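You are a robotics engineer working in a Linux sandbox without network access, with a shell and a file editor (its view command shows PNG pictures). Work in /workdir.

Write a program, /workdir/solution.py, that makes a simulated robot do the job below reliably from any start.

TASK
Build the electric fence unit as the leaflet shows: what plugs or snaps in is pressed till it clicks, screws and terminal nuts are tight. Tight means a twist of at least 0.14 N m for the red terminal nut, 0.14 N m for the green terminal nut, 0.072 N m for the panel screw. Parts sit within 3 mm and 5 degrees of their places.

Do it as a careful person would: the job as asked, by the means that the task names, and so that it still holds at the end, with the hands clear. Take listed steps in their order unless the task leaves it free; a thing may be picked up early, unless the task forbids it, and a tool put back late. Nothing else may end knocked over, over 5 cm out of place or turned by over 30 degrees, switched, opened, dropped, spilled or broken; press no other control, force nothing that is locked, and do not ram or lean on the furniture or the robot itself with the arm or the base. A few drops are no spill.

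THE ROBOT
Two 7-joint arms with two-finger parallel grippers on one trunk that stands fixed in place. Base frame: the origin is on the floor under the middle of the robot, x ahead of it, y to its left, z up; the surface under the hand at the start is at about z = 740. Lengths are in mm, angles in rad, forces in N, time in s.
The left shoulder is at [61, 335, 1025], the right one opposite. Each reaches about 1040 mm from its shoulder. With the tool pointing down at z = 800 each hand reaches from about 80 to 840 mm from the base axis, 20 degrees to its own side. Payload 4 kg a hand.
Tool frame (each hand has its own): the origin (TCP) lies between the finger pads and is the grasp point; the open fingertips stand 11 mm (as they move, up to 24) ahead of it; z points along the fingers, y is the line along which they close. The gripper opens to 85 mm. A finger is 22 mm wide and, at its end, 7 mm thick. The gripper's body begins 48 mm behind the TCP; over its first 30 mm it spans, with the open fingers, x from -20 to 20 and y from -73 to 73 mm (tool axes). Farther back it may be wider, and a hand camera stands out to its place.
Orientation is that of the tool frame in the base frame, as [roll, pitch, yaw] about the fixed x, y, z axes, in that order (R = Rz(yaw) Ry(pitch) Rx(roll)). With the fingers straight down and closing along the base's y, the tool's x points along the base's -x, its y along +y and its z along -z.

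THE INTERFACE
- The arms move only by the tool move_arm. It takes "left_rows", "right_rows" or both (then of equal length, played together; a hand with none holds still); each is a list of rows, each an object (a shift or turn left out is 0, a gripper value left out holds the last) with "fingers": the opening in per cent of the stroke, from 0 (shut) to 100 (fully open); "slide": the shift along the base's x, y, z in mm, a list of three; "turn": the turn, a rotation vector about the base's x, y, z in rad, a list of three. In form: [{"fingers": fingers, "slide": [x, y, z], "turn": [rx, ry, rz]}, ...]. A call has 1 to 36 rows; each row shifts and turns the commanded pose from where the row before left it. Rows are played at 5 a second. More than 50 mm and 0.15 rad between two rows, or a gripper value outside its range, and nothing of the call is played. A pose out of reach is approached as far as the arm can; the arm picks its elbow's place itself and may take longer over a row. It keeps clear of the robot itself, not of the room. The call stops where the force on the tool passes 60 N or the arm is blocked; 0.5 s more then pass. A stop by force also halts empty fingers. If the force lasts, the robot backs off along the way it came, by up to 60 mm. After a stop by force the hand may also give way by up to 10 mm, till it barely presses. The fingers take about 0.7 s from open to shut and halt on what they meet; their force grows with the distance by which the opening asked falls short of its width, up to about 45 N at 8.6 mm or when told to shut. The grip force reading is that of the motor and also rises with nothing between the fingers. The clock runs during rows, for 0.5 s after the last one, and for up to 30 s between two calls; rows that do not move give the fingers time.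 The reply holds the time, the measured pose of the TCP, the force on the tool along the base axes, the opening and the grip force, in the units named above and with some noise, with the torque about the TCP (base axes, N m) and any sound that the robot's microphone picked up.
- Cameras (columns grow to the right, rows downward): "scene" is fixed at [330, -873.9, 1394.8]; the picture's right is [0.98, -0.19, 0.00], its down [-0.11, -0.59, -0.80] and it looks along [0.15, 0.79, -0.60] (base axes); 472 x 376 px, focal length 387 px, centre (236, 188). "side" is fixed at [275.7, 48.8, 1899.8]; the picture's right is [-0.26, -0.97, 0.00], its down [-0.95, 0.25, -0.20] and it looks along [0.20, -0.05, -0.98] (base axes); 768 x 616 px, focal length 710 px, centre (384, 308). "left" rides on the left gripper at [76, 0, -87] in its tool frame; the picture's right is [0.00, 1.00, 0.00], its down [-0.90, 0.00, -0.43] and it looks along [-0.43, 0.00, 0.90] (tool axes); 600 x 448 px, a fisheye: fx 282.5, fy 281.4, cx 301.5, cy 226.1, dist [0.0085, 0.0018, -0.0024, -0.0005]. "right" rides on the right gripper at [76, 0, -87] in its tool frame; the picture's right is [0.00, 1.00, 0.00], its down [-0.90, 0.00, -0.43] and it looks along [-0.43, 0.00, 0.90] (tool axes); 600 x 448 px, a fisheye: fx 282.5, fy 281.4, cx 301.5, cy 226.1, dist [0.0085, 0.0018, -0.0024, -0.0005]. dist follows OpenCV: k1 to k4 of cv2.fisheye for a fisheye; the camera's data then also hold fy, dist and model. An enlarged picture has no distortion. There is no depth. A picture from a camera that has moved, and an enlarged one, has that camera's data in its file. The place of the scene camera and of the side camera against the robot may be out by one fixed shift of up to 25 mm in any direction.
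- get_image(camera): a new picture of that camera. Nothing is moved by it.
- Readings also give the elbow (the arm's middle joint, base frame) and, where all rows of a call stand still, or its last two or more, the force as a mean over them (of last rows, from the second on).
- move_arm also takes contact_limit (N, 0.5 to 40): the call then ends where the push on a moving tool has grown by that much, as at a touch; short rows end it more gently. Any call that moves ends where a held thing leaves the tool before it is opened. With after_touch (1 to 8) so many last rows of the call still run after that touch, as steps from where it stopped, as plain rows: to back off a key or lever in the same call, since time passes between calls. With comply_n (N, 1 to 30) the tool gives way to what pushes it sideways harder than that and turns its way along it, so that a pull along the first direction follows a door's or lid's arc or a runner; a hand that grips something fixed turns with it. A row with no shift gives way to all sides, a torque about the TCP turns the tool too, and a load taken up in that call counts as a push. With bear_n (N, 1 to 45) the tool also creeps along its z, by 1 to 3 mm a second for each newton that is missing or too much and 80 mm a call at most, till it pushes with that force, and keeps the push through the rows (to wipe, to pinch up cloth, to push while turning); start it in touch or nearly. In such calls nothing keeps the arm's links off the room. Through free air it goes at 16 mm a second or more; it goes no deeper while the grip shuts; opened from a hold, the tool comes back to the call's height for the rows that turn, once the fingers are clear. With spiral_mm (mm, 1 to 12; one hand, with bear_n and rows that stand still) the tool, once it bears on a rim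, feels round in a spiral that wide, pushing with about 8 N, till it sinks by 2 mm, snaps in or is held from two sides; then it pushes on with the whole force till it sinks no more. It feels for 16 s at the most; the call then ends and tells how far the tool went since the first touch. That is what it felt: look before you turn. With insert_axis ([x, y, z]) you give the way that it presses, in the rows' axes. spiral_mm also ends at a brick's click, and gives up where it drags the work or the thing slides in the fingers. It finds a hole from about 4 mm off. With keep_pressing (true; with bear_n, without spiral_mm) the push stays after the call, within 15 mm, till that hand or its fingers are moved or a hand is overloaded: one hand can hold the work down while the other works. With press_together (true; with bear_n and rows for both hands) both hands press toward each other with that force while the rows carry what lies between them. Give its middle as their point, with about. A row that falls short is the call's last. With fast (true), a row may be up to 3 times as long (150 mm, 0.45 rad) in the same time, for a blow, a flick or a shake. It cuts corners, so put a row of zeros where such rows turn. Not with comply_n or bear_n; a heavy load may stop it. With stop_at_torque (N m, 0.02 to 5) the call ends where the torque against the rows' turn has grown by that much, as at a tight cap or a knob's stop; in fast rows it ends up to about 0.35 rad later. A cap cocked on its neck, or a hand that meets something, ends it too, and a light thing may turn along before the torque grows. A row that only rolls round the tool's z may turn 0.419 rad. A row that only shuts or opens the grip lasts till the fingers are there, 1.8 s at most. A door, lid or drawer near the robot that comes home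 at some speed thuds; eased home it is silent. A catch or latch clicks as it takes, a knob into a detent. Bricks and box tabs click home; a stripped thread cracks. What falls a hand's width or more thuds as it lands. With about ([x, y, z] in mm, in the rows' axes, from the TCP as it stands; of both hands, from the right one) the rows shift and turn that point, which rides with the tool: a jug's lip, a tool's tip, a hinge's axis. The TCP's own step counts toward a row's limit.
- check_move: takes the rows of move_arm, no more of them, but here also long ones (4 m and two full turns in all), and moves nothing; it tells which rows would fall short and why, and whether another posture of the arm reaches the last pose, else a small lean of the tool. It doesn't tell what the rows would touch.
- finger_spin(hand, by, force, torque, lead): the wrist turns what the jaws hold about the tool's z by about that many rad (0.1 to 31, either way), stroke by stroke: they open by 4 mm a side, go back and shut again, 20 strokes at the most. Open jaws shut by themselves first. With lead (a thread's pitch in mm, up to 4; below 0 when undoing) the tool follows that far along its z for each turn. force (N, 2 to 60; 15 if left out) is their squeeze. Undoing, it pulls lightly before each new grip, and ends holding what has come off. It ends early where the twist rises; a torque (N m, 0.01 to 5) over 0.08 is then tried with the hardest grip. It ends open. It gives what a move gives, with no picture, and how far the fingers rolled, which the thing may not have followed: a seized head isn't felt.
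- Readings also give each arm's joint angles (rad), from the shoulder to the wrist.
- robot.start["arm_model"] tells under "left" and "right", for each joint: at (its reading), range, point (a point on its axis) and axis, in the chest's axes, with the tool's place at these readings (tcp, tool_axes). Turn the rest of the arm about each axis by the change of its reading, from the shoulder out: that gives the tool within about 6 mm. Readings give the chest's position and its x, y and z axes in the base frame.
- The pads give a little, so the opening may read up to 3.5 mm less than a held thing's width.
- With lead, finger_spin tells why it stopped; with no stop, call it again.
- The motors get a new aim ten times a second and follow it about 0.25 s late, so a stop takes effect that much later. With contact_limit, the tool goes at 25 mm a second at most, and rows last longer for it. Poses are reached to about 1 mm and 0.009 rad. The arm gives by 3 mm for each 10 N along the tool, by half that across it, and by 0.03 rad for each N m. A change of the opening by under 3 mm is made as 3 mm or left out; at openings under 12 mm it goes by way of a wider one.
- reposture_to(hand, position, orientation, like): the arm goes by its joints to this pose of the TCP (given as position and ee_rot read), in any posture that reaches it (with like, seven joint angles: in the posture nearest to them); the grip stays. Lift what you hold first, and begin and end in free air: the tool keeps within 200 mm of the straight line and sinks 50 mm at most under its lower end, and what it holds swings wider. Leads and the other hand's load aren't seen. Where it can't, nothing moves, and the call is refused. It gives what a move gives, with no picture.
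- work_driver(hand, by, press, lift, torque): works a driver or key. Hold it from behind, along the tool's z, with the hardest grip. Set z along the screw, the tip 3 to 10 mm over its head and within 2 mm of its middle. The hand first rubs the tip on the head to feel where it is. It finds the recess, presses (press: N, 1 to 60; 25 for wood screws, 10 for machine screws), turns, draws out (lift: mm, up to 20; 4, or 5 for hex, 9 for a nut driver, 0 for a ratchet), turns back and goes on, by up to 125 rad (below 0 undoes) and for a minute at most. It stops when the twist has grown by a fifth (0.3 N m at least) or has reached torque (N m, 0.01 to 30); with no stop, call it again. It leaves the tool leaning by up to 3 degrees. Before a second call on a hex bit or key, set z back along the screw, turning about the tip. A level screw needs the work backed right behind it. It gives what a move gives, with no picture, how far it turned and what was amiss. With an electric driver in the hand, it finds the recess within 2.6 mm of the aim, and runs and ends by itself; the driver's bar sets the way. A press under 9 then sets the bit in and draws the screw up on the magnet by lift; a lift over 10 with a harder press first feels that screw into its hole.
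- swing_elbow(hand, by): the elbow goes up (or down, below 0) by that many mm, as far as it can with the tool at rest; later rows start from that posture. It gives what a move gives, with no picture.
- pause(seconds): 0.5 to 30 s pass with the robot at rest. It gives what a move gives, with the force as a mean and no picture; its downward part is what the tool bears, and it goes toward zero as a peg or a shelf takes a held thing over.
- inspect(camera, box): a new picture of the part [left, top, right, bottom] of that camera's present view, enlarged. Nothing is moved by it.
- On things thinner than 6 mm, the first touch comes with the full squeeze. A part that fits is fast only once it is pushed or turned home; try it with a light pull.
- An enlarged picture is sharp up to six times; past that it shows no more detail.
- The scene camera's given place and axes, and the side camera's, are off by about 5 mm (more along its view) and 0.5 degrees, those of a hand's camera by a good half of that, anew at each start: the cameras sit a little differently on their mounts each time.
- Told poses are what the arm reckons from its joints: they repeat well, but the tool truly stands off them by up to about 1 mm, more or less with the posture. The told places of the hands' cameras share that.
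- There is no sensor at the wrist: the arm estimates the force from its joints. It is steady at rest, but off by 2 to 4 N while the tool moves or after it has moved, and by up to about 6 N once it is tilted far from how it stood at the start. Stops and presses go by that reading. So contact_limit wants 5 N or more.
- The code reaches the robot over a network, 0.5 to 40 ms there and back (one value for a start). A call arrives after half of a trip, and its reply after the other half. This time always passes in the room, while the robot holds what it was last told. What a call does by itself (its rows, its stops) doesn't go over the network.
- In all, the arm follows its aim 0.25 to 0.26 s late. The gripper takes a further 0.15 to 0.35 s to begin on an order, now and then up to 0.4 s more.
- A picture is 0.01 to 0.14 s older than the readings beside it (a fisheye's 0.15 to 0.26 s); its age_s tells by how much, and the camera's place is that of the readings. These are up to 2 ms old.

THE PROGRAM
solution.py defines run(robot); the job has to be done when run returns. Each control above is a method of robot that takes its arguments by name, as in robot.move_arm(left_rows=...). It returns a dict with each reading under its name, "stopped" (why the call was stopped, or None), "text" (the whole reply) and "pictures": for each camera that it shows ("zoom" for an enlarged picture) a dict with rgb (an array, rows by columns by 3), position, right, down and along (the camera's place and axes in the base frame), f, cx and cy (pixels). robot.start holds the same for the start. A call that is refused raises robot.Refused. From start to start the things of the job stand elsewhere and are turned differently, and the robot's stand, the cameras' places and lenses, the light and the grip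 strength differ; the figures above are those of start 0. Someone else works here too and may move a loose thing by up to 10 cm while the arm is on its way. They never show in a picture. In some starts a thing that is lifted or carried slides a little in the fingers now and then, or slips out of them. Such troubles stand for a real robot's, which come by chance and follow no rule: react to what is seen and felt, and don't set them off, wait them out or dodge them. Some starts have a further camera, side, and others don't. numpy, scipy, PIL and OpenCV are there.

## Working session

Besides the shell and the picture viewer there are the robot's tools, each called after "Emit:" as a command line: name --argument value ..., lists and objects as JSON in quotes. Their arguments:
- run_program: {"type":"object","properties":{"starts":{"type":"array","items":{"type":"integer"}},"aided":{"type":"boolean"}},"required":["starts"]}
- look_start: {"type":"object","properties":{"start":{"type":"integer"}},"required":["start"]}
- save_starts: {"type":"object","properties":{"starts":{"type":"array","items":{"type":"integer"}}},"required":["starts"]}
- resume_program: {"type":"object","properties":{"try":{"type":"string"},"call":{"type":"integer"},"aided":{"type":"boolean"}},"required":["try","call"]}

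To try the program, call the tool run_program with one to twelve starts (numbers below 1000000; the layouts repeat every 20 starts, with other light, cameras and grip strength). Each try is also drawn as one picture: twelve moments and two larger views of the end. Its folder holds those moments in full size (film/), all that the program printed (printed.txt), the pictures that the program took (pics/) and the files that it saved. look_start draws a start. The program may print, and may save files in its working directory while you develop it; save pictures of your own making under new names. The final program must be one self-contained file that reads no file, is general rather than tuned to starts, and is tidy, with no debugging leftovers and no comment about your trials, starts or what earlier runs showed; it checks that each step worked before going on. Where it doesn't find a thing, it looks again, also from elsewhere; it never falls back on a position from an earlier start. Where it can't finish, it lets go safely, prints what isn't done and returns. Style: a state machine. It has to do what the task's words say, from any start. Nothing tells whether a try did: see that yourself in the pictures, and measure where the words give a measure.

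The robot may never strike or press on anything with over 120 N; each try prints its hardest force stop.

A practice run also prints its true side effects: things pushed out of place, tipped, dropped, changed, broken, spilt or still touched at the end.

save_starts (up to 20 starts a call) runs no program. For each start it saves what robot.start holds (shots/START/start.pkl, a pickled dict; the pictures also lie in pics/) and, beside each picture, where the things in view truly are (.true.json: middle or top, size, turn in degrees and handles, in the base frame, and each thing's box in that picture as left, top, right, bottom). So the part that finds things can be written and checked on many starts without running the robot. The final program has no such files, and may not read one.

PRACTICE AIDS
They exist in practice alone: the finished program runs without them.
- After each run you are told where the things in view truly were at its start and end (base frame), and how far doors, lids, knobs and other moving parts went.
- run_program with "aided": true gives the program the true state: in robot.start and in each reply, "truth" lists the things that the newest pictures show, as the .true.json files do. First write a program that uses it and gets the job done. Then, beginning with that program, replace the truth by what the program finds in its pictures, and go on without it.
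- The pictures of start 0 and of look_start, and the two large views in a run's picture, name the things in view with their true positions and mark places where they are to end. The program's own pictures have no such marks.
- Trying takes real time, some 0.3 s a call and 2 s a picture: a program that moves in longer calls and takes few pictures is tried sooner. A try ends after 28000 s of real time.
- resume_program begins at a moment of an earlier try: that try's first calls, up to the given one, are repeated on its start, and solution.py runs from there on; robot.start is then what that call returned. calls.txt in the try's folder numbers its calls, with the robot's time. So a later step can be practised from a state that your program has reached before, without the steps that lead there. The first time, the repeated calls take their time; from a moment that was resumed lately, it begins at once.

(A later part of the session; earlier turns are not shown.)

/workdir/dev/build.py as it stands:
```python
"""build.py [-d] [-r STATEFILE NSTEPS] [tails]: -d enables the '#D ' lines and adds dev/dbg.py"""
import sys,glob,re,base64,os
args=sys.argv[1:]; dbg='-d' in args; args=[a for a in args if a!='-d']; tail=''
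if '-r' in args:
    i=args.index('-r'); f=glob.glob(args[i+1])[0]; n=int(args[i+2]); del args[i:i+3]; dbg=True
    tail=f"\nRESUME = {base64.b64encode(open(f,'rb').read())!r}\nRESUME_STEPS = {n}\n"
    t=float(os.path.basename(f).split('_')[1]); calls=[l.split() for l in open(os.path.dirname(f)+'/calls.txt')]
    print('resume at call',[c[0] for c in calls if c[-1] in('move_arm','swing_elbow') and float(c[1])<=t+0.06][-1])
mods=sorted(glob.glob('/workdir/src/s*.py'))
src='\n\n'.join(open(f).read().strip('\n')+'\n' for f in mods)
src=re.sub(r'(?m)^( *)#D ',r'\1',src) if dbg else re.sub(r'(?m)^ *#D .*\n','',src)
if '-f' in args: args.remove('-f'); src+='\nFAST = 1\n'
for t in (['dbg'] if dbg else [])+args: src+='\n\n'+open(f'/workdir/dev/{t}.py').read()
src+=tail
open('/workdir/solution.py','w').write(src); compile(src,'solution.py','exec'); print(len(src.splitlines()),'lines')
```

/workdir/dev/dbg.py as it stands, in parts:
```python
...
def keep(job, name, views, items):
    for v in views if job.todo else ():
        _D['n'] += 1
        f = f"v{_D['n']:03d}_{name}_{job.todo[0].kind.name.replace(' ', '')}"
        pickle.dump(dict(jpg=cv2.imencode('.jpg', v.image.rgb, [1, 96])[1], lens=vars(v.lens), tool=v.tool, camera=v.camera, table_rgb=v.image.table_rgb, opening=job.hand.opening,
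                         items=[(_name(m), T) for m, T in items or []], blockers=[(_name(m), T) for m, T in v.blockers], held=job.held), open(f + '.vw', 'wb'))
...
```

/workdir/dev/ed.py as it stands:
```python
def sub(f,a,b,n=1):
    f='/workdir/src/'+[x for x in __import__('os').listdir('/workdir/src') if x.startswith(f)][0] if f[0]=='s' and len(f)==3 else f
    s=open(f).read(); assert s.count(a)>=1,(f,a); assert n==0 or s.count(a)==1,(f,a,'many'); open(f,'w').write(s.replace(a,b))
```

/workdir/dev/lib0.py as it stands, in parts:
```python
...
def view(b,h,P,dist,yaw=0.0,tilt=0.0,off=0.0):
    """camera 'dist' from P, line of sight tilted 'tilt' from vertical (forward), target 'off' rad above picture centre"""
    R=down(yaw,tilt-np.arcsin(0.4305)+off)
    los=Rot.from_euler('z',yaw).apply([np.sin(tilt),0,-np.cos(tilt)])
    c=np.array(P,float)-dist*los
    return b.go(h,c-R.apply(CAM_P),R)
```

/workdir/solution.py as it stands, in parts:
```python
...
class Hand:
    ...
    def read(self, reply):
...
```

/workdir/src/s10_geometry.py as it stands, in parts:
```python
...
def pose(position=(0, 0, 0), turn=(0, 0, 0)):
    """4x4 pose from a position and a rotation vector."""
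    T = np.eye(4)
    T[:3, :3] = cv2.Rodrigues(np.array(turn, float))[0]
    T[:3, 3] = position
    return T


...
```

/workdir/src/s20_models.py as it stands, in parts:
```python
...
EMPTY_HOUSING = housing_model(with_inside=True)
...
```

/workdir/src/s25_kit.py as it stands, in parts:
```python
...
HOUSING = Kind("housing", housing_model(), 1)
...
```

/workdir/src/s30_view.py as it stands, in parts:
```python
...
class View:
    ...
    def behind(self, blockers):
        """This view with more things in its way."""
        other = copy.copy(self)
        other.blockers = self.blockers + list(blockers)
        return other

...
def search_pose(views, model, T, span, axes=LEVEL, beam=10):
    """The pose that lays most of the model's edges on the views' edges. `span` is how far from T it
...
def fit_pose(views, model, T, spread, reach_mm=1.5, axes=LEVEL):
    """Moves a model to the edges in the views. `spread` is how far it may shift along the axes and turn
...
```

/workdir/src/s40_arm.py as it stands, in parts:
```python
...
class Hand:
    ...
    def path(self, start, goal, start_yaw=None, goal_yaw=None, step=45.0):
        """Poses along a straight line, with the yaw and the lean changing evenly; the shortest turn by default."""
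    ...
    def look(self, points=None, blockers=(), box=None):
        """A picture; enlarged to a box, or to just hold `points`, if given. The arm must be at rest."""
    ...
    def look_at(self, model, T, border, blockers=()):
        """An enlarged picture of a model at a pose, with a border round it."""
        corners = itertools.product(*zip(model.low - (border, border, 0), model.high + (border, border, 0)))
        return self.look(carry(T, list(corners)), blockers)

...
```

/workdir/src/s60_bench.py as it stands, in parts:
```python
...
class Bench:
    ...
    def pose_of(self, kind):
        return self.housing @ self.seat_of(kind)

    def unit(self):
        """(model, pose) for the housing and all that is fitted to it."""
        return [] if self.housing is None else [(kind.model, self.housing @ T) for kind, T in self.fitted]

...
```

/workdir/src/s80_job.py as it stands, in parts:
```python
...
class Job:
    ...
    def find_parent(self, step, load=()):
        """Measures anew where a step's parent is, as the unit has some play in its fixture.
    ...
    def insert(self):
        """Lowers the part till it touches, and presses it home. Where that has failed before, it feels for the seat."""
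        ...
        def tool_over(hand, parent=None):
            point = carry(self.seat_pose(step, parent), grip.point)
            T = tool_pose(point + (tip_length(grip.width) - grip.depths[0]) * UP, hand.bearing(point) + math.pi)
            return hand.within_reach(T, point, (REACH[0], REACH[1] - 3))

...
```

View /workdir/pics/m.png

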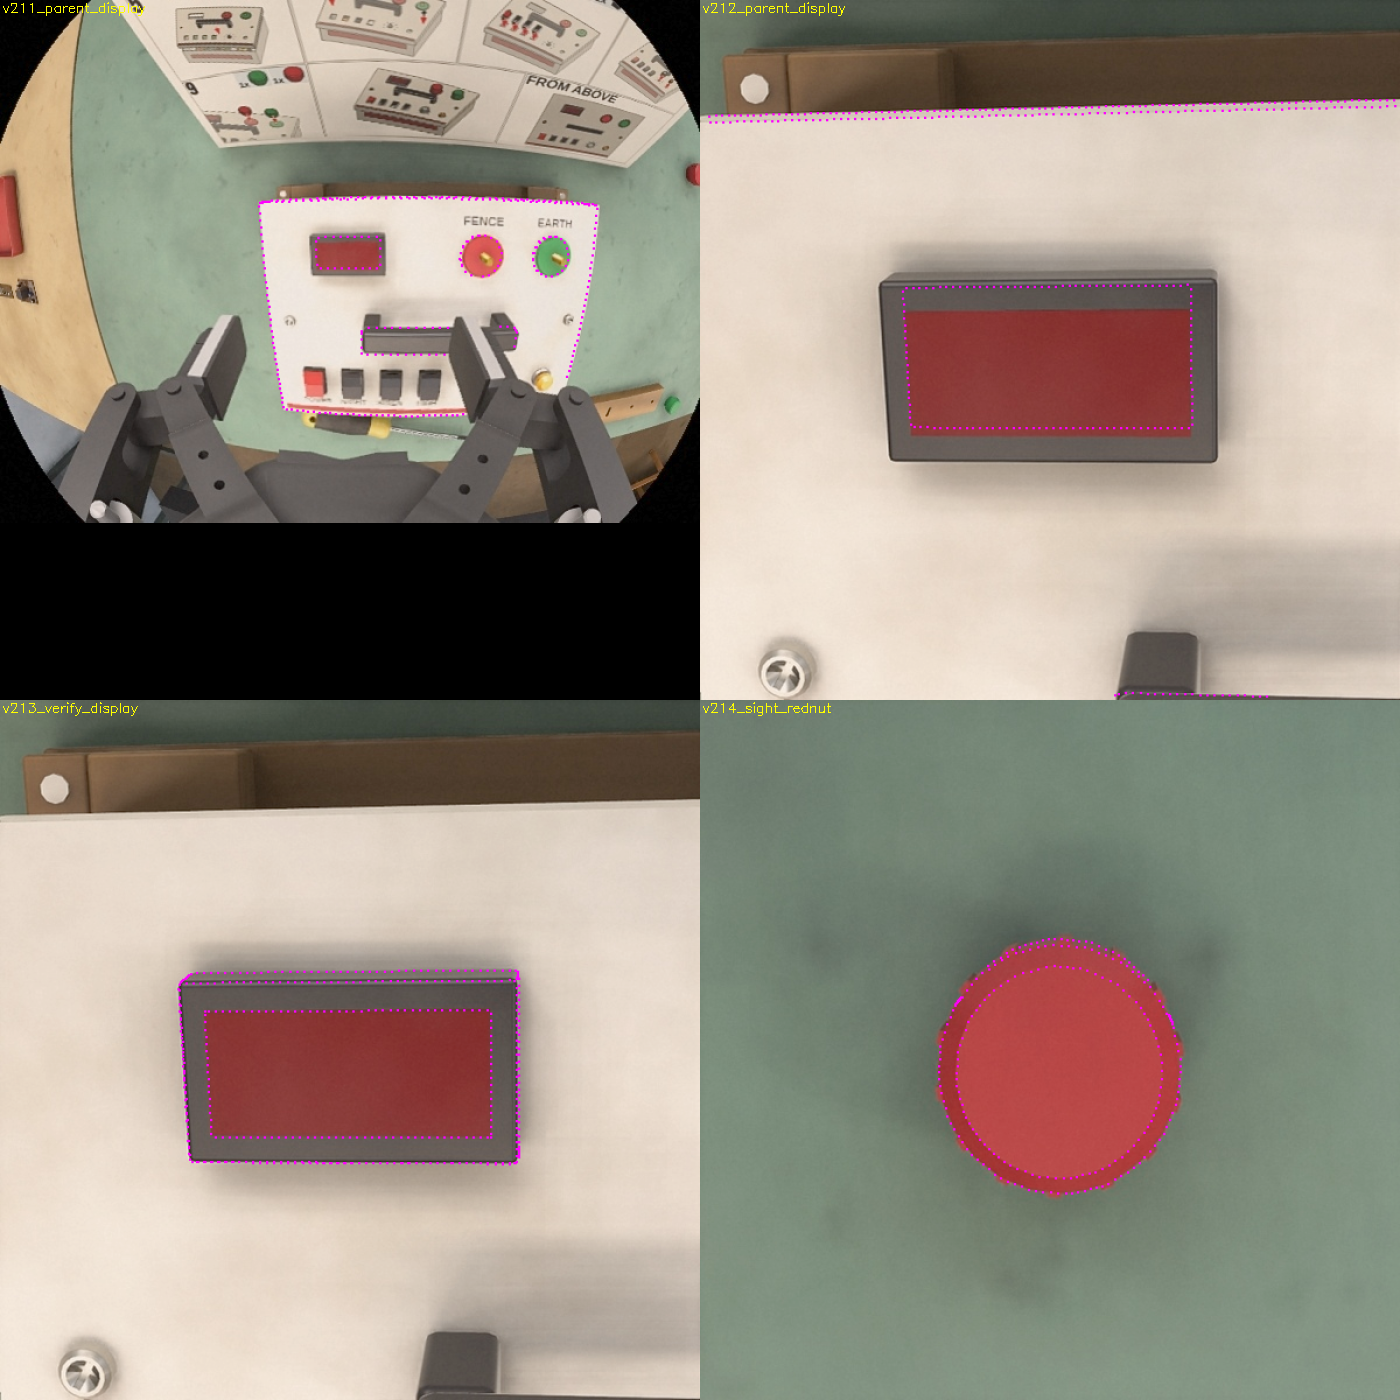

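```bash
cd /workdir; python3 - <<'E'
import sys; sys.path.insert(0,'dev')
from ed import sub
sub('s80','''    def find_parent(self, step, load=()):
        """Measures anew where a step's parent is, as the unit has some play in its fixture.
        Gives its pose, and a close view of the seat."""
        bench, parent = self.bench, step.parent
        T = bench.pose_of(parent)
        blockers = [*load, *((model, at) for model, at in bench.unit() if model is not parent.model)]
        views = [self.hand.look(None, blockers), self.hand.look_at(step.kind.model, T @ step.seat, 25, blockers)]
        useful, model = (views[:1], EMPTY_HOUSING) if parent is HOUSING else (views, parent.model)
        T = search_pose(useful, model, T, (4, 4, 0, 0.02))
        T, share = fit_pose(useful, model, T, (2, 2, 0.5, 0.002, 0.002, 0.01))
''','''    def find_parent(self, step, at):
        """Measures anew where a step's parent is, as the unit has some play in its fixture. The step's part is
        in the way `at` a pose. Gives the parent's pose, and a close view of the seat."""
        bench, parent = self.bench, step.parent
        T = bench.pose_of(parent)
        blockers = [(model, place) for model, place in bench.unit() if model is not parent.model]
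        views = [self.hand.look(None, blockers), self.hand.look_at(step.kind.model, T @ step.seat, 25, blockers)]
        useful, model = (views[:1], EMPTY_HOUSING) if parent is HOUSING else (views, parent.model)
        useful = [view.behind([(step.kind.model, at)]) for view in useful]
        near, far = (fit_pose(useful, model, start, (2, 2, 0.5, 0.002, 0.002, 0.01))
                     for start in (T, search_pose(useful, model, T, (4, 4, 0, 0.02))))
        T, share = near if near[1] > far[1] + 0.05 else far
''')
sub('s80',"self.find_parent(step, [(kind.model, T)])[0]","self.find_parent(step, T)[0]")
sub('s80',"self.home = tool_over(hand, self.find_parent(step)[0])","self.home = tool_over(hand, self.find_parent(step, self.part.pose)[0])")
sub('s80',"parent, view = self.find_parent(step)","parent, view = self.find_parent(step, part.pose)")
sub('s80',"keep(self, 'parent', views, [(parent.model, T)])","keep(self, 'parent', [v.behind([(step.kind.model, at)]) for v in views], [(parent.model, T)])")
E
python3 dev/build.py -d; cat src/s60_bench.py
```

```text
2407 lines
# ----------------------------------------------------------------------------
# What stands where on the table
# ----------------------------------------------------------------------------

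MAP_CORNER = np.array([0.0, -1000.0])
MAP_SHAPE = (1200, 2000)
CELL = 4
CELLS = MAP_CORNER + CELL * (np.moveaxis(np.indices((MAP_SHAPE[0] // CELL, MAP_SHAPE[1] // CELL)), 0, -1) + 0.5)


def fill_hull(image, places, value):
    """Fills the convex hull of some (column, row) places."""
    corners = np.round(8 * np.clip(places, -4000, 4000)).astype(np.int32)
    cv2.fillConvexPoly(image, cv2.convexHull(corners), value, shift=3)


def silhouettes(view):
    """For each solid that stands in a view's way: its colour, the height of its top and its pixels."""
    for model, T in view.blockers:
        for solid in model.solids:
            corners = carry(T, solid.corners)
            if view.lens.shows(view.project(corners), -300).any():
                shape = np.zeros(view.lens.size[::-1], np.uint8)
                fill_hull(shape, view.project(corners), 1)
                yield solid.colour, corners[:, 2].max(), shape


def read_view(view):
    """For each pixel: down to which height over the table its line of sight is known to be free (255: none),
    and whether it shows something unknown."""
    ground = view.mask("ground")
    free, known = np.where(ground, 0, 255).astype(np.uint8), np.zeros(ground.shape, np.uint8)
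    for colour, top, shape in silhouettes(view):
        known |= shape
        shown = (shape > 0) if colour == "any" else (shape > 0) & (view.mask(colour) | ground)
        free[shown] = np.maximum(free[shown] % 255, int(np.clip(top - TABLE, 0, 254)))
    return cv2.dilate(free, np.ones((3, 3))), (cv2.dilate(known, np.ones((7, 7))) == 0) & ~ground


def read_strays(view, kind):
    """For each pixel: 1 where it shows something stray in a kind's colours, -1 where it cannot show that kind, else 0.
    On white, grey things stand out only by being darker or bluer than what is round them."""
    def patch(mm):
        return np.ones((int(mm / view.mm_per_pixel(view.on_level(view.lens.centre, TABLE + RIM))) | 1,) * 2, np.uint8)

    soft = cv2.medianBlur(view.image.rgb, len(patch(2.6))).astype(np.float32) + 4
    value, tint = soft.max(2), np.log(soft[..., 2] / soft[..., 0])
    white = view.mask("white") & (value > 0.7 * cv2.morphologyEx(value, cv2.MORPH_CLOSE, patch(34)))
    white &= tint < np.median(np.r_[0, tint[white]]) + 0.05
    own, known = view.mask(*kind.colours) & ~white, view.mask("ground") | white
    plain = known.copy()
    for colour, _, shape in silhouettes(view):
        if colour != "white":
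            known |= (cv2.dilate(shape, patch(4)) > 0) & (colour == "any" or view.mask(colour))
    stray = cv2.morphologyEx((own & ~known).astype(np.uint8), cv2.MORPH_OPEN, patch(1.5))
    stray = ndimage.binary_fill_holes(cv2.morphologyEx(stray, cv2.MORPH_CLOSE, patch(4)))
    return np.where(stray, 1, np.where(plain | (known & ~own), -1, 0))


def strays(views, kind, housing):
    """(fullness, middle) for the lumps of space, in or on the unit, in which the views show something stray in a kind's
    colours. The fullness, from 0 to 1, tells how far such a lump fills that kind's size."""
    cell, readings = max(kind.size.mean() / 10, 1.5), [read_strays(view, kind) for view in views]
    x, y, z = np.arange(-95, 95, cell), np.arange(-130, 130, cell), np.arange(FLOOR, RIM + 50, cell)
    filled = np.zeros((len(x), len(y), len(z)), np.float32)
    for k, level in enumerate(z):
        points = carry(housing, np.stack(np.meshgrid(x, y, [level], indexing="ij"), -1)[:, :, 0])
        votes = np.array([reading[view.index(view.project(points))] for view, reading in zip(views, readings)])
        likely = (votes > 0).sum(0) >= 2
        votes = votes[:, likely] * np.array([view.open_to(points[likely], 1.5) for view in views])
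        filled[likely, k] = ((votes > 0).sum(0) >= 2) & (votes >= 0).all(0)
    side = round(sum(solid.volume for solid in kind.model.solids) ** (1 / 3) / cell)
    fullness = ndimage.uniform_filter(filled, side, mode="constant")
    depth = ndimage.gaussian_filter(filled, side / 2, mode="constant")
    peaks = (depth == ndimage.maximum_filter(depth, 2 * side + 1)) & (fullness > 0.25)
    return [(fullness[i, j, k], carry(housing, (x[i], y[j], z[k]))) for i, j, k in np.argwhere(peaks)]


def scan_ground(views, placed):
    """For each cell: whether it is bare green table, and how high something unknown may stand on it. An unknown
    thing is what shows in the pictures, is none of the placed things, and that no view sees past."""
    readings = [(view, *read_view(view.behind(placed))) for view in views]

    def votes(cells, z):
        points = np.column_stack([CELLS[cells], np.full(cells.sum(), z)])
        counts = np.zeros((len(points), 3), int)
        for view, free, strange in readings:
            uv = view.project(points)
            at = view.index(uv)
            counts += np.stack([view.has_colour("table", uv), free[at] < z - TABLE, strange[at]], 1) & view.lens.shows(uv)[:, None]
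        maps = np.zeros((3, *cells.shape), int)
        maps[:, cells] = counts.T
        return maps

    green = (votes(np.ones(CELLS.shape[:2], bool), TABLE)[0] >= 2).astype(np.uint8)
    table = np.zeros_like(green)
    fill_hull(table, np.argwhere(cv2.morphologyEx(green, cv2.MORPH_OPEN, np.ones((5, 5))))[:, ::-1], 1)
    heights = np.full(table.shape, TABLE, np.float32)
    cells = cv2.dilate(cv2.erode(table, np.ones((7, 7))), np.ones((1, 101))) > 0
    for z in (4, 10, 16, 22, 28, 36, 46, 58, 70, 85, 100, 115):
        _, past, strange = votes(cells, TABLE + z)
        filled = (past == 0) & (strange >= 2)
        heights[filled] = TABLE + (1.1 * z + 4 if z < 115 else 300)
        if z <= 10:
            table[strange >= np.maximum(past, 2)] = 0
        if z >= 22:
            cells = cv2.dilate(filled.astype(np.uint8), np.ones((3, 3))) > 0
    return table, np.minimum(heights, TABLE + standing_limit(heights > TABLE))


def standing_limit(footprints):
    """How high things with these footprints can stand: by their thickness, and leaning back from their fronts."""
    solid = ndimage.binary_fill_holes(ndimage.binary_closing(footprints, np.ones((3, 3))) | footprints)
    labels, count = ndimage.label(solid)
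    thickness = np.r_[0, ndimage.maximum(ndimage.distance_transform_edt(solid), labels, np.arange(1, count + 1))]
    rows = np.arange(len(solid))[:, None]
    from_front = rows - np.maximum.accumulate(np.where(solid, 0, rows), 0)
    return np.minimum(20 + 2.5 * CELL * thickness[labels], 32 + 2 * CELL * from_front).astype(np.float32)


class Relief:
    """The height of all that stands on the table, for each square millimetre, in tenths of a millimetre."""

    def __init__(self, placed, unknown):
        heights = np.full(MAP_SHAPE, 10 * TABLE, np.int16)
        pieces = [carry(T, solid.corners) for model, T in placed for solid in model.solids]
        for corners in sorted(pieces, key=lambda corners: corners[:, 2].max()):
            fill_hull(heights, (corners[:, :2] - MAP_CORNER)[:, ::-1], round(10 * corners[:, 2].max()))
        self.widened = {0: np.maximum(heights, (10 * unknown).astype(np.int16).repeat(CELL, 0).repeat(CELL, 1))}

    def over(self, points, margin):
        """How far the things within `margin` of some points stand over them, at the most."""
        if margin not in self.widened:
            disc = cv2.getStructuringElement(cv2.MORPH_ELLIPSE, (2 * margin + 1,) * 2)
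            self.widened[margin] = cv2.dilate(self.widened[0], disc)
        i, j = np.clip(np.round(points[:, :2] - MAP_CORNER), 0, np.subtract(MAP_SHAPE, 1)).astype(int).T
        return float((self.widened[margin][i, j] / 10 - points[:, 2]).max())


class Part:
    """A part that lies loose. It is not `sure` while it may have fallen over unseen, and `askew` on top of other things."""

    def __init__(self, kind, T, sure):
        self.kind, self.pose, self.sure, self.askew = kind, T, sure, False

    @property
    def middle(self):
        return carry(self.pose, self.kind.model.middle)

    @property
    def fallen(self):
        return lean_of(self.pose) > 0.5


class Bench:
    """The housing, the parts that are fitted (in its frame), the loose parts and all the rest."""

    def __init__(self):
        self.housing = None
        self.fitted = [(HOUSING, np.eye(4))]
        self.loose = []
        self.false_leads = []       # (kind, place) for the sightings that a close look has not borne out
        self.rack = None
        self.slots = {}             # for each fuse, its pose in the rack
        self.table = np.zeros(CELLS.shape[:2], np.uint8)
        self.unknown = np.full(CELLS.shape[:2], TABLE, np.float32)
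        self.clutter = np.zeros(CELLS.shape[:2], bool)

    def seat_of(self, kind):
        return next(T for other, T in self.fitted if other is kind)

    def pose_of(self, kind):
        return self.housing @ self.seat_of(kind)

    def unit(self):
        """(model, pose) for the housing and all that is fitted to it."""
        return [] if self.housing is None else [(kind.model, self.housing @ T) for kind, T in self.fitted]

    def is_over_unit(self, point):
        return (np.abs(carry(inverse(self.housing), point)[:2]) < (90, 125)).all()

    def placed(self, without=None):
        """(model, pose) for all the known things."""
        loose = [(part.kind.model, part.pose) for part in self.loose if part is not without]
        return self.unit() + loose + ([] if self.rack is None else [(RACK, self.rack)])

    def around(self, part):
        """The known things that may hide a part."""
        return [(model, T) for model, T in self.placed(part) if model.gap(carry(inverse(T), [part.middle]))[0] < 100]

    def relief(self, without=None, caution=1.0):
        """The relief without one loose part. The heights of the unknown things are upper bounds;
        for the low ones among them, `caution` is the share of that bound to reckon with."""
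        labels, _ = ndimage.label(self.unknown > TABLE)
        tall = np.isin(labels, labels[self.unknown > TABLE + 130])
        return Relief(self.placed(without), TABLE + (self.unknown - TABLE) * np.where(tall, 1, caution))

    def doubt(self, kind, T):
        """What speaks against a sighting: something else has stood there from the start, or it has proved false before."""
        middle = carry(T, kind.model.middle)
        i, j = np.clip((middle[:2] - MAP_CORNER) // CELL, 0, np.subtract(self.clutter.shape, 1)).astype(int)
        in_vain = sum(other is kind and np.linalg.norm(place - middle) < 12 for other, place in self.false_leads)
        return 0.2 * self.clutter[i, j] + 0.12 * in_vain

    def find_parts(self, views, wanted, fallen):
        """Adds the missing parts that show in the views. `wanted` lists a kind for each part that is yet to be fitted."""
        def missing(kind):
            return wanted.count(kind) > sum(part.kind is kind for part in self.loose)

        views = [view.behind(self.unit()) for view in views]
        if missing(PANEL):
            T, share = find_white_box(views, PANEL.model, (178, 248), PANEL_TOP)
            if share > 0.4:
                self.loose.append(Part(PANEL, T, True))
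        views = [view.behind([(PANEL.model, part.pose) for part in self.loose if part.kind is PANEL]) for view in views]
        kinds = [kind for kind in dict.fromkeys(wanted) if missing(kind) and kind is not PANEL]
        found = sightings(views, kinds, fallen)
        for kind in kinds if fallen else ():
            found += [(0.2 + fullness / 2, kind, pose(middle - kind.model.middle)) for fullness, middle in strays(views, kind, self.housing)]
        found = [(score - self.doubt(kind, T), Part(kind, T, not fallen)) for score, kind, T in found]
        for score, part in sorted(found, key=lambda one: -one[0]):
            taken = not self.is_over_unit(part.middle) and any(model.gap(carry(inverse(T), [part.middle]))[0] < 2.5 for model, T in self.placed())
            #D note('sighting', part.kind.name, part.middle, round(lean_of(part.pose) / DEG), round(score, 2), 'doubt', self.doubt(part.kind, part.pose), 'taken' if taken else '') if fallen else None
            if score > 0.3 and missing(part.kind) and not taken:
                self.loose.append(part)
                #D note('stock', part.kind.name, part.pose[:3, 3], round(yaw_of(part.pose) / DEG), round(lean_of(part.pose) / DEG), round(score, 2))
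        self.note_slots()

    def note_slots(self):
        """Notes where the fuses stand in their rack, and so the rack."""
        for part in self.loose:
            if part.kind.stand and part.sure and not (part.fallen or part.askew):
                self.slots[part.kind] = part.pose
        if YELLOW_FUSE in self.slots:
            self.rack = shifted(self.slots[YELLOW_FUSE], -RACK_SLOT * UP)

    def take_stock(self, views, wide_views, wanted):
        """Notes all that a survey's views show. Once the table has been surveyed, parts may also have fallen over."""
        for part in list(self.loose):
            if part.kind is PANEL or examine([view.behind(self.unit()) for view in views], part.kind, part.pose)[1] < 0.3:
                self.loose.remove(part)
        again = self.table.any()
        self.find_parts(views, wanted, again)
        self.table, self.unknown = scan_ground(views + wide_views, self.placed())
        self.clutter = self.clutter if again else self.unknown > TABLE

    def free_spots(self, relief, radius):
        """(place, room) for places on the green table that have more room round them than `radius`."""
        clear = (relief.widened[0][::CELL, ::CELL] <= 10 * (TABLE + 1)) & (self.table > 0)
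        room = CELL * cv2.distanceTransform(clear.astype(np.uint8), cv2.DIST_L2, 3)[::5, ::5]
        return list(zip(CELLS[::5, ::5][room > radius], room[room > radius]))
```

```bash
cd /workdir; cat src/s50_find.py | head -222
```

```text
# ----------------------------------------------------------------------------
# Finding things in pictures
# ----------------------------------------------------------------------------

def render(view, model, T, samples=22, unhidden=False):
    """A grid of pixel places round a model, and the solid that each one shows (-1 for none)."""
    uv = view.project(carry(T, model.corners))
    step = (uv.max(0) - uv.min(0)).max() / samples
    grid = np.stack(np.meshgrid(*(np.arange(a - 3.5 * step, b + 4 * step, step) for a, b in zip(uv.min(0), uv.max(0)))), -1)
    back, ways = inverse(T), view.ray(grid.reshape(-1, 2))
    depth, solid = model.cast(carry(back, view.eye), ways @ back[:3, :3].T)
    shown = np.isfinite(depth)
    if unhidden:
        shown[shown] = view.open_to(view.eye + depth[shown, None] * ways[shown], -0.5)
    return grid, np.where(shown, solid, -1).reshape(grid.shape[:2])


def colour_match(view, model, grid, solid):
    """0 to 1: how far a rendered model has its colours in the picture."""
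    colours = np.array([s.colour for s in model.solids] + ["any"])[solid]
    patches = {colour: grid[colours == colour] for colour in set(colours.ravel()) - {"any"}}
    matches = [view.has_colour(colour, uv).mean() for colour, uv in patches.items()]
    return np.average(matches, weights=[math.sqrt(len(uv)) for uv in patches.values()]) if patches else 0.0


def agreement(view, model, grid, solid):
    """0 to 1: how far a rendered model has its colours in the picture, with bare ground round it."""
    inside = (solid >= 0).astype(np.uint8)
    ring = grid[cv2.dilate(inside, np.ones((7, 7))) > cv2.dilate(inside, np.ones((3, 3)))]
    colours = {model.solids[k].colour for k in np.unique(solid[solid >= 0])} - {"any"}
    alike = np.any([view.has_colour(colour, ring) for colour in colours], 0)
    apart = np.where(view.has_colour("ground", ring), 1, 0.5 * ~alike).mean() if colours else 0.0
    return colour_match(view, model, grid, solid) * (0.2 + 0.8 * apart)


def clear_views(views, model, T, most=3):
    """The views that show the model best: unhidden, near and from above."""
    corners = carry(T, model.corners[::max(len(model.corners) // 24, 1)])
    centre = carry(T, model.middle)
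    rated = [(view.open_to(corners).mean(), view) for view in views]
    best = max([share for share, _ in rated] + [0.5])
    shown = [view for share, view in rated if share >= best - 0.15]
    return sorted(shown, key=lambda view: view.mm_per_pixel(centre) / unit(view.eye - centre)[2])[:most]


def examine(views, kind, T, slack=4.0):
    """Fits a part that lies about at T. Gives its pose and a score from 0 to 1."""
    views = clear_views(views, kind.model, T)
    if not views:
        return T, 0.0
    spin = 0.2 if len(kind.yaws(T, 1)) > 1 else 0
    tilt = 0.004 if lean_of(T) < 0.03 or len(views) < 2 else 0.02
    T = search_pose(views, kind.model, T, (slack, slack, 0, spin))
    T, share = fit_pose(views, kind.model, T, (3, 3, 0.7, tilt, tilt, spin), 1.0)
    colour = np.mean([agreement(view, kind.model, *render(view, kind.model, T)) for view in views])
    return T, colour * math.sqrt(share)


def blobs(view, mask):
    """The middle and the pixels of each separate patch of a mask that lies wholly in the view."""
    mask = cv2.morphologyEx(mask.astype(np.uint8), cv2.MORPH_OPEN, np.ones((3, 3)))
    mask = cv2.morphologyEx(mask, cv2.MORPH_CLOSE, np.ones((3, 3)))
    count, labels, stats, middles = cv2.connectedComponentsWithStats(mask)
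    for k in range(1, count):
        x, y, width, height, area = stats[k]
        if area >= 20 and view.lens.shows(np.array([(x, y), (x + width, y + height)]), 1).all():
            yield middles[k], np.argwhere(labels[y:y + height, x:x + width] == k)[:, ::-1] + (x, y)


def leads(view, kinds):
    """(kind, middle) for the patches that have about a kind's size and colours: of what is not ground,
    of what is neither ground nor white, and of what has the kind's own colours."""
    things = [*blobs(view, ~view.mask("ground")), *blobs(view, ~view.mask("ground", "white"))]
    for kind in kinds:
        small, medium, large = np.sort(kind.size)
        coloured = view.mask(*kind.colours)
        for middle, pixels in [*things, *blobs(view, coloured)]:
            area = len(pixels) * view.mm_per_pixel(view.on_level(middle, TABLE + 15)) ** 2
            if 0.3 * small * medium < area < 2.4 * medium * large and coloured[view.index(pixels)].mean() > 0.5:
                yield kind, middle


def guess_poses(view, kind, middle, rest):
    """(score, pose) for each turn of a part that rests in a given way, as it would explain a blob; the best first."""
    guesses = []
    for yaw in kind.yaws(rest, math.pi / 8):
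        T = flat_pose(0, 0, 0, yaw) @ rest
        centre = carry(T, kind.model.middle)
        T = shifted(T, view.on_level(middle, centre[2]) - centre)
        grid, solid = render(view, kind.model, T, 14)
        off = middle - grid[solid >= 0].mean(0)
        guesses.append((agreement(view, kind.model, grid + off, solid),
                        shifted(T, view.on_level(middle + off, centre[2]) - view.on_level(middle, centre[2]))))
    return sorted(guesses, key=lambda guess: -guess[0])


def settle(views, kind, T):
    """Tries all the ways in which a part that is about at T may rest. Gives the pose that accounts for
    the most edges, and its score."""
    grid, solid = render(views[0], kind.model, T)
    best = (0.0, T, 0.0)
    for rest in kind.rests:
        for _, guess in guess_poses(views[0], kind, grid[solid >= 0].mean(0), rest)[:4]:
            found, score = examine(views, kind, guess, 6.0)
            edges = sum(Outline(view, kind.model, found).expected for view in views)
            hovering = abs(carry(found, kind.model.corners)[:, 2].min() - carry(rest, kind.model.corners)[:, 2].min())
            worth = score * edges ** 0.25 * math.exp(-max(hovering - 1.5, 0) / 5)
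            #D note('    rest', round(lean_of(rest) / DEG), 'score', round(score, 2), 'edges', edges, 'z', round(hovering, 1), 'worth', round(worth, 2))
            best = max(best, (worth, found, score), key=lambda fit: fit[0])
    return best[1:]


def disentangle(views, kind, T):
    """Tries all attitudes for a part that is about at T and may lie askew on other things.
    Gives the pose that accounts for the most edges, and its score."""
    model, slack, fits = kind.model, 4 + kind.size.mean() / 4, []
    grid, solid = render(views[0], model, T)
    for attitude in kind.attitudes():
        rest = shifted(attitude, (carry(T, model.middle) - carry(attitude, model.middle)) * UP)
        for _, guess in guess_poses(views[0], kind, grid[solid >= 0].mean(0), rest)[:4]:
            guess = search_pose(views, model, guess, (slack, slack, slack, 0.2))
            found, share = fit_pose(views, model, guess, (3, 3, 3, 0.15, 0.15, 0.2), slack / 3)
            score = share * np.mean([colour_match(view, model, *render(view, model, found, unhidden=True)) for view in views])
            fits.append((score * sum(Outline(view, model, found).expected for view in views) ** 0.5, found, score))
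    #D note('    askew', *(f'{lean_of(T) / DEG:.0f}:{w:.1f}/{s:.2f}' for w, T, s in sorted(fits, key=lambda fit: -fit[0])[:12:2]))
    return max(fits, key=lambda fit: fit[0])[1:]


def sightings(views, kinds, fallen):
    """(score, kind, pose) for all that looks like one of the kinds, standing, or also fallen over."""
    found, tried = [], []
    steepest_first = sorted(((view, *lead) for view in views for lead in leads(view, kinds)), key=lambda lead: lead[0].ray(lead[2])[2])
    for view, kind, middle in steepest_first:
        place = view.on_level(middle, TABLE + 15)
        earlier = [(seen, at, score) for other, seen, at, score in tried if other is kind and np.linalg.norm(at - place) < 20]
        if len(earlier) >= 5 or any(score > 0.65 or (seen is view and np.linalg.norm(at - place) < 1.5) for seen, at, score in earlier):
            continue
        score, T = max((guess_poses(view, kind, middle, rest)[0] for rest in kind.rests[:None if fallen else 1]),
                       key=lambda guess: guess[0])
        if score > 0.4:
            T, score = examine(views, kind, T)
            found.append((score, kind, T))
        tried.append((kind, view, place, score))
    return found


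def white_rectangles(views, size, z, most=4):
    """Poses, on the table, of the places that look like a white rectangle of this size at height z."""
    cell = 4.0
    points = np.stack(np.meshgrid(np.arange(100, 1100, cell), np.arange(-800, 800, cell), [z], indexing="ij"), -1)[:, :, 0]
    white, seen = np.zeros((2, *points.shape[:2]), np.float32)
    for view in views:
        shown = view.open_to(points.reshape(-1, 3)).reshape(seen.shape)
        white[shown] += view.has_colour("metal", view.project(points[shown])) - 0.5
        seen += shown
    white /= np.maximum(seen, 1)
    a, b = np.meshgrid(*[np.arange(-45, 46) * cell] * 2, indexing="ij")
    yaws = np.arange(0, math.pi, math.pi / 24)
    response = []
    for yaw in yaws:
        out = np.maximum(np.abs(a * math.cos(yaw) + b * math.sin(yaw)) - size[0] / 2,
                         np.abs(b * math.cos(yaw) - a * math.sin(yaw)) - size[1] / 2)
        inner, outer = out < 0, (out >= 0) & (out < 24)
        response.append(cv2.filter2D(white, -1, inner / inner.sum() - outer / outer.sum()))
    response = np.array(response)
    for _ in range(most):
        k, i, j = np.unravel_index(response.argmax(), response.shape)
        yield flat_pose(*points[i, j, :2], TABLE, yaws[k])
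        response[:, max(i - 15, 0):i + 15, max(j - 15, 0):j + 15] = -1


def find_white_box(views, model, size, z):
    """The pose of the housing or the panel, and the share of its edges that shows there."""
    best = (None, 0.0)
    for guess in white_rectangles(views, size, TABLE + z):
        for T in (guess, guess @ flat_pose(0, 0, 0, math.pi)):
            chosen = clear_views(views, model, T)
            if chosen:
                T = search_pose(chosen, model, T, (20, 20, 0, 0.15))
                T, share = fit_pose(chosen, model, T, (4, 4, 4, 0.01, 0.01, 0.02), 3.0)
                shown = np.any([view.open_to(carry(T, rectangle(*size, z))) for view in views], 0).mean()
                best = max(best, (T, share * shown), key=lambda fit: fit[1])
    return best


def calibrate(views, housing):
    """The housing's pose and the camera's mount that make one hand's views of the housing agree,
    and by how many mm the views still differ."""
    rim, mount = pose((0, 0, RIM)), NOMINAL_MOUNT
    for span in ((14, 14, 12, 0.05), (3, 3, 3, 0.01)):
        seen = []
        for view in views:
            view.camera = view.tool @ mount
            T = search_pose([view], HOUSING.model, housing, span)
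            T, _ = fit_pose([view], HOUSING.model, T, (5, 5, 5, 0.02, 0.02, 0.02))
            seen.append(inverse(view.camera) @ T @ rim)

        def unpack(x):
            return flat_pose(x[0], x[1], TABLE + x[2], x[3]), NOMINAL_MOUNT @ pose(x[4:7], x[7:])

        def misses(x):
            T, mount = unpack(x)
            found = [view.tool @ mount @ one for view, one in zip(views, seen)]
            apart = [np.r_[(F - T @ rim)[:3, 3] / 0.4, turn_between(T, F) / 0.002] for F in found]
            return np.r_[np.ravel(apart), x[2] / 0.5, x[4:] / (2, 2, 4, 0.004, 0.004, 0.004)]

        fit = least_squares(misses, np.r_[housing[:2, 3], 0, yaw_of(housing), np.zeros(6)], loss="soft_l1", f_scale=2)
        housing, mount = unpack(fit.x)
    return housing, mount, 0.4 * np.abs(fit.fun[:-7].reshape(-1, 6)[:, :3]).max()


def blade_evidence(view, T):
    """How much better a relay's blade fits a view's edges at pose T than a quarter turn from it."""
    view = view.behind([(RELAY_BODY, T)])
    totals = []
    for turn in (0, math.pi / 2):
        outline = Outline(view, RELAY_BLADE, T @ flat_pose(0, 0, 0, turn), 2.0, 0.5)
        places = outline.uv[:, None] + np.linspace(-0.4, 0.4, 5)[:, None] / outline.scale * outline.normals[:, None]
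        contrast = view.contrast(places, outline.normals[:, None], 1.0).max(1)
        totals.append((contrast / (contrast + 10) - 0.3).sum() * 2 * outline.scale)
    return totals[0] - totals[1]
```

```bash
cd /workdir; ls; wc -l src/*; ls runs | tail -15; python3 -c "import ast;ast.parse(open('solution.py').read())"
```

```text
dev
old
pics
runs
shots
solution.py
src
start0
    12 src/s00_head.py
   175 src/s10_geometry.py
   139 src/s20_models.py
   120 src/s25_kit.py
   270 src/s30_view.py
   262 src/s40_arm.py
   240 src/s50_find.py
   251 src/s60_bench.py
   260 src/s70_plan.py
   597 src/s80_job.py
  2326 total
029_start119
029_start66
029_start72
029_start74
029_start82
030_start66
030_start68
030_start72
030_start74
030_start77
030_start81
030_start82
030_start83
030_start85
030_start90
```

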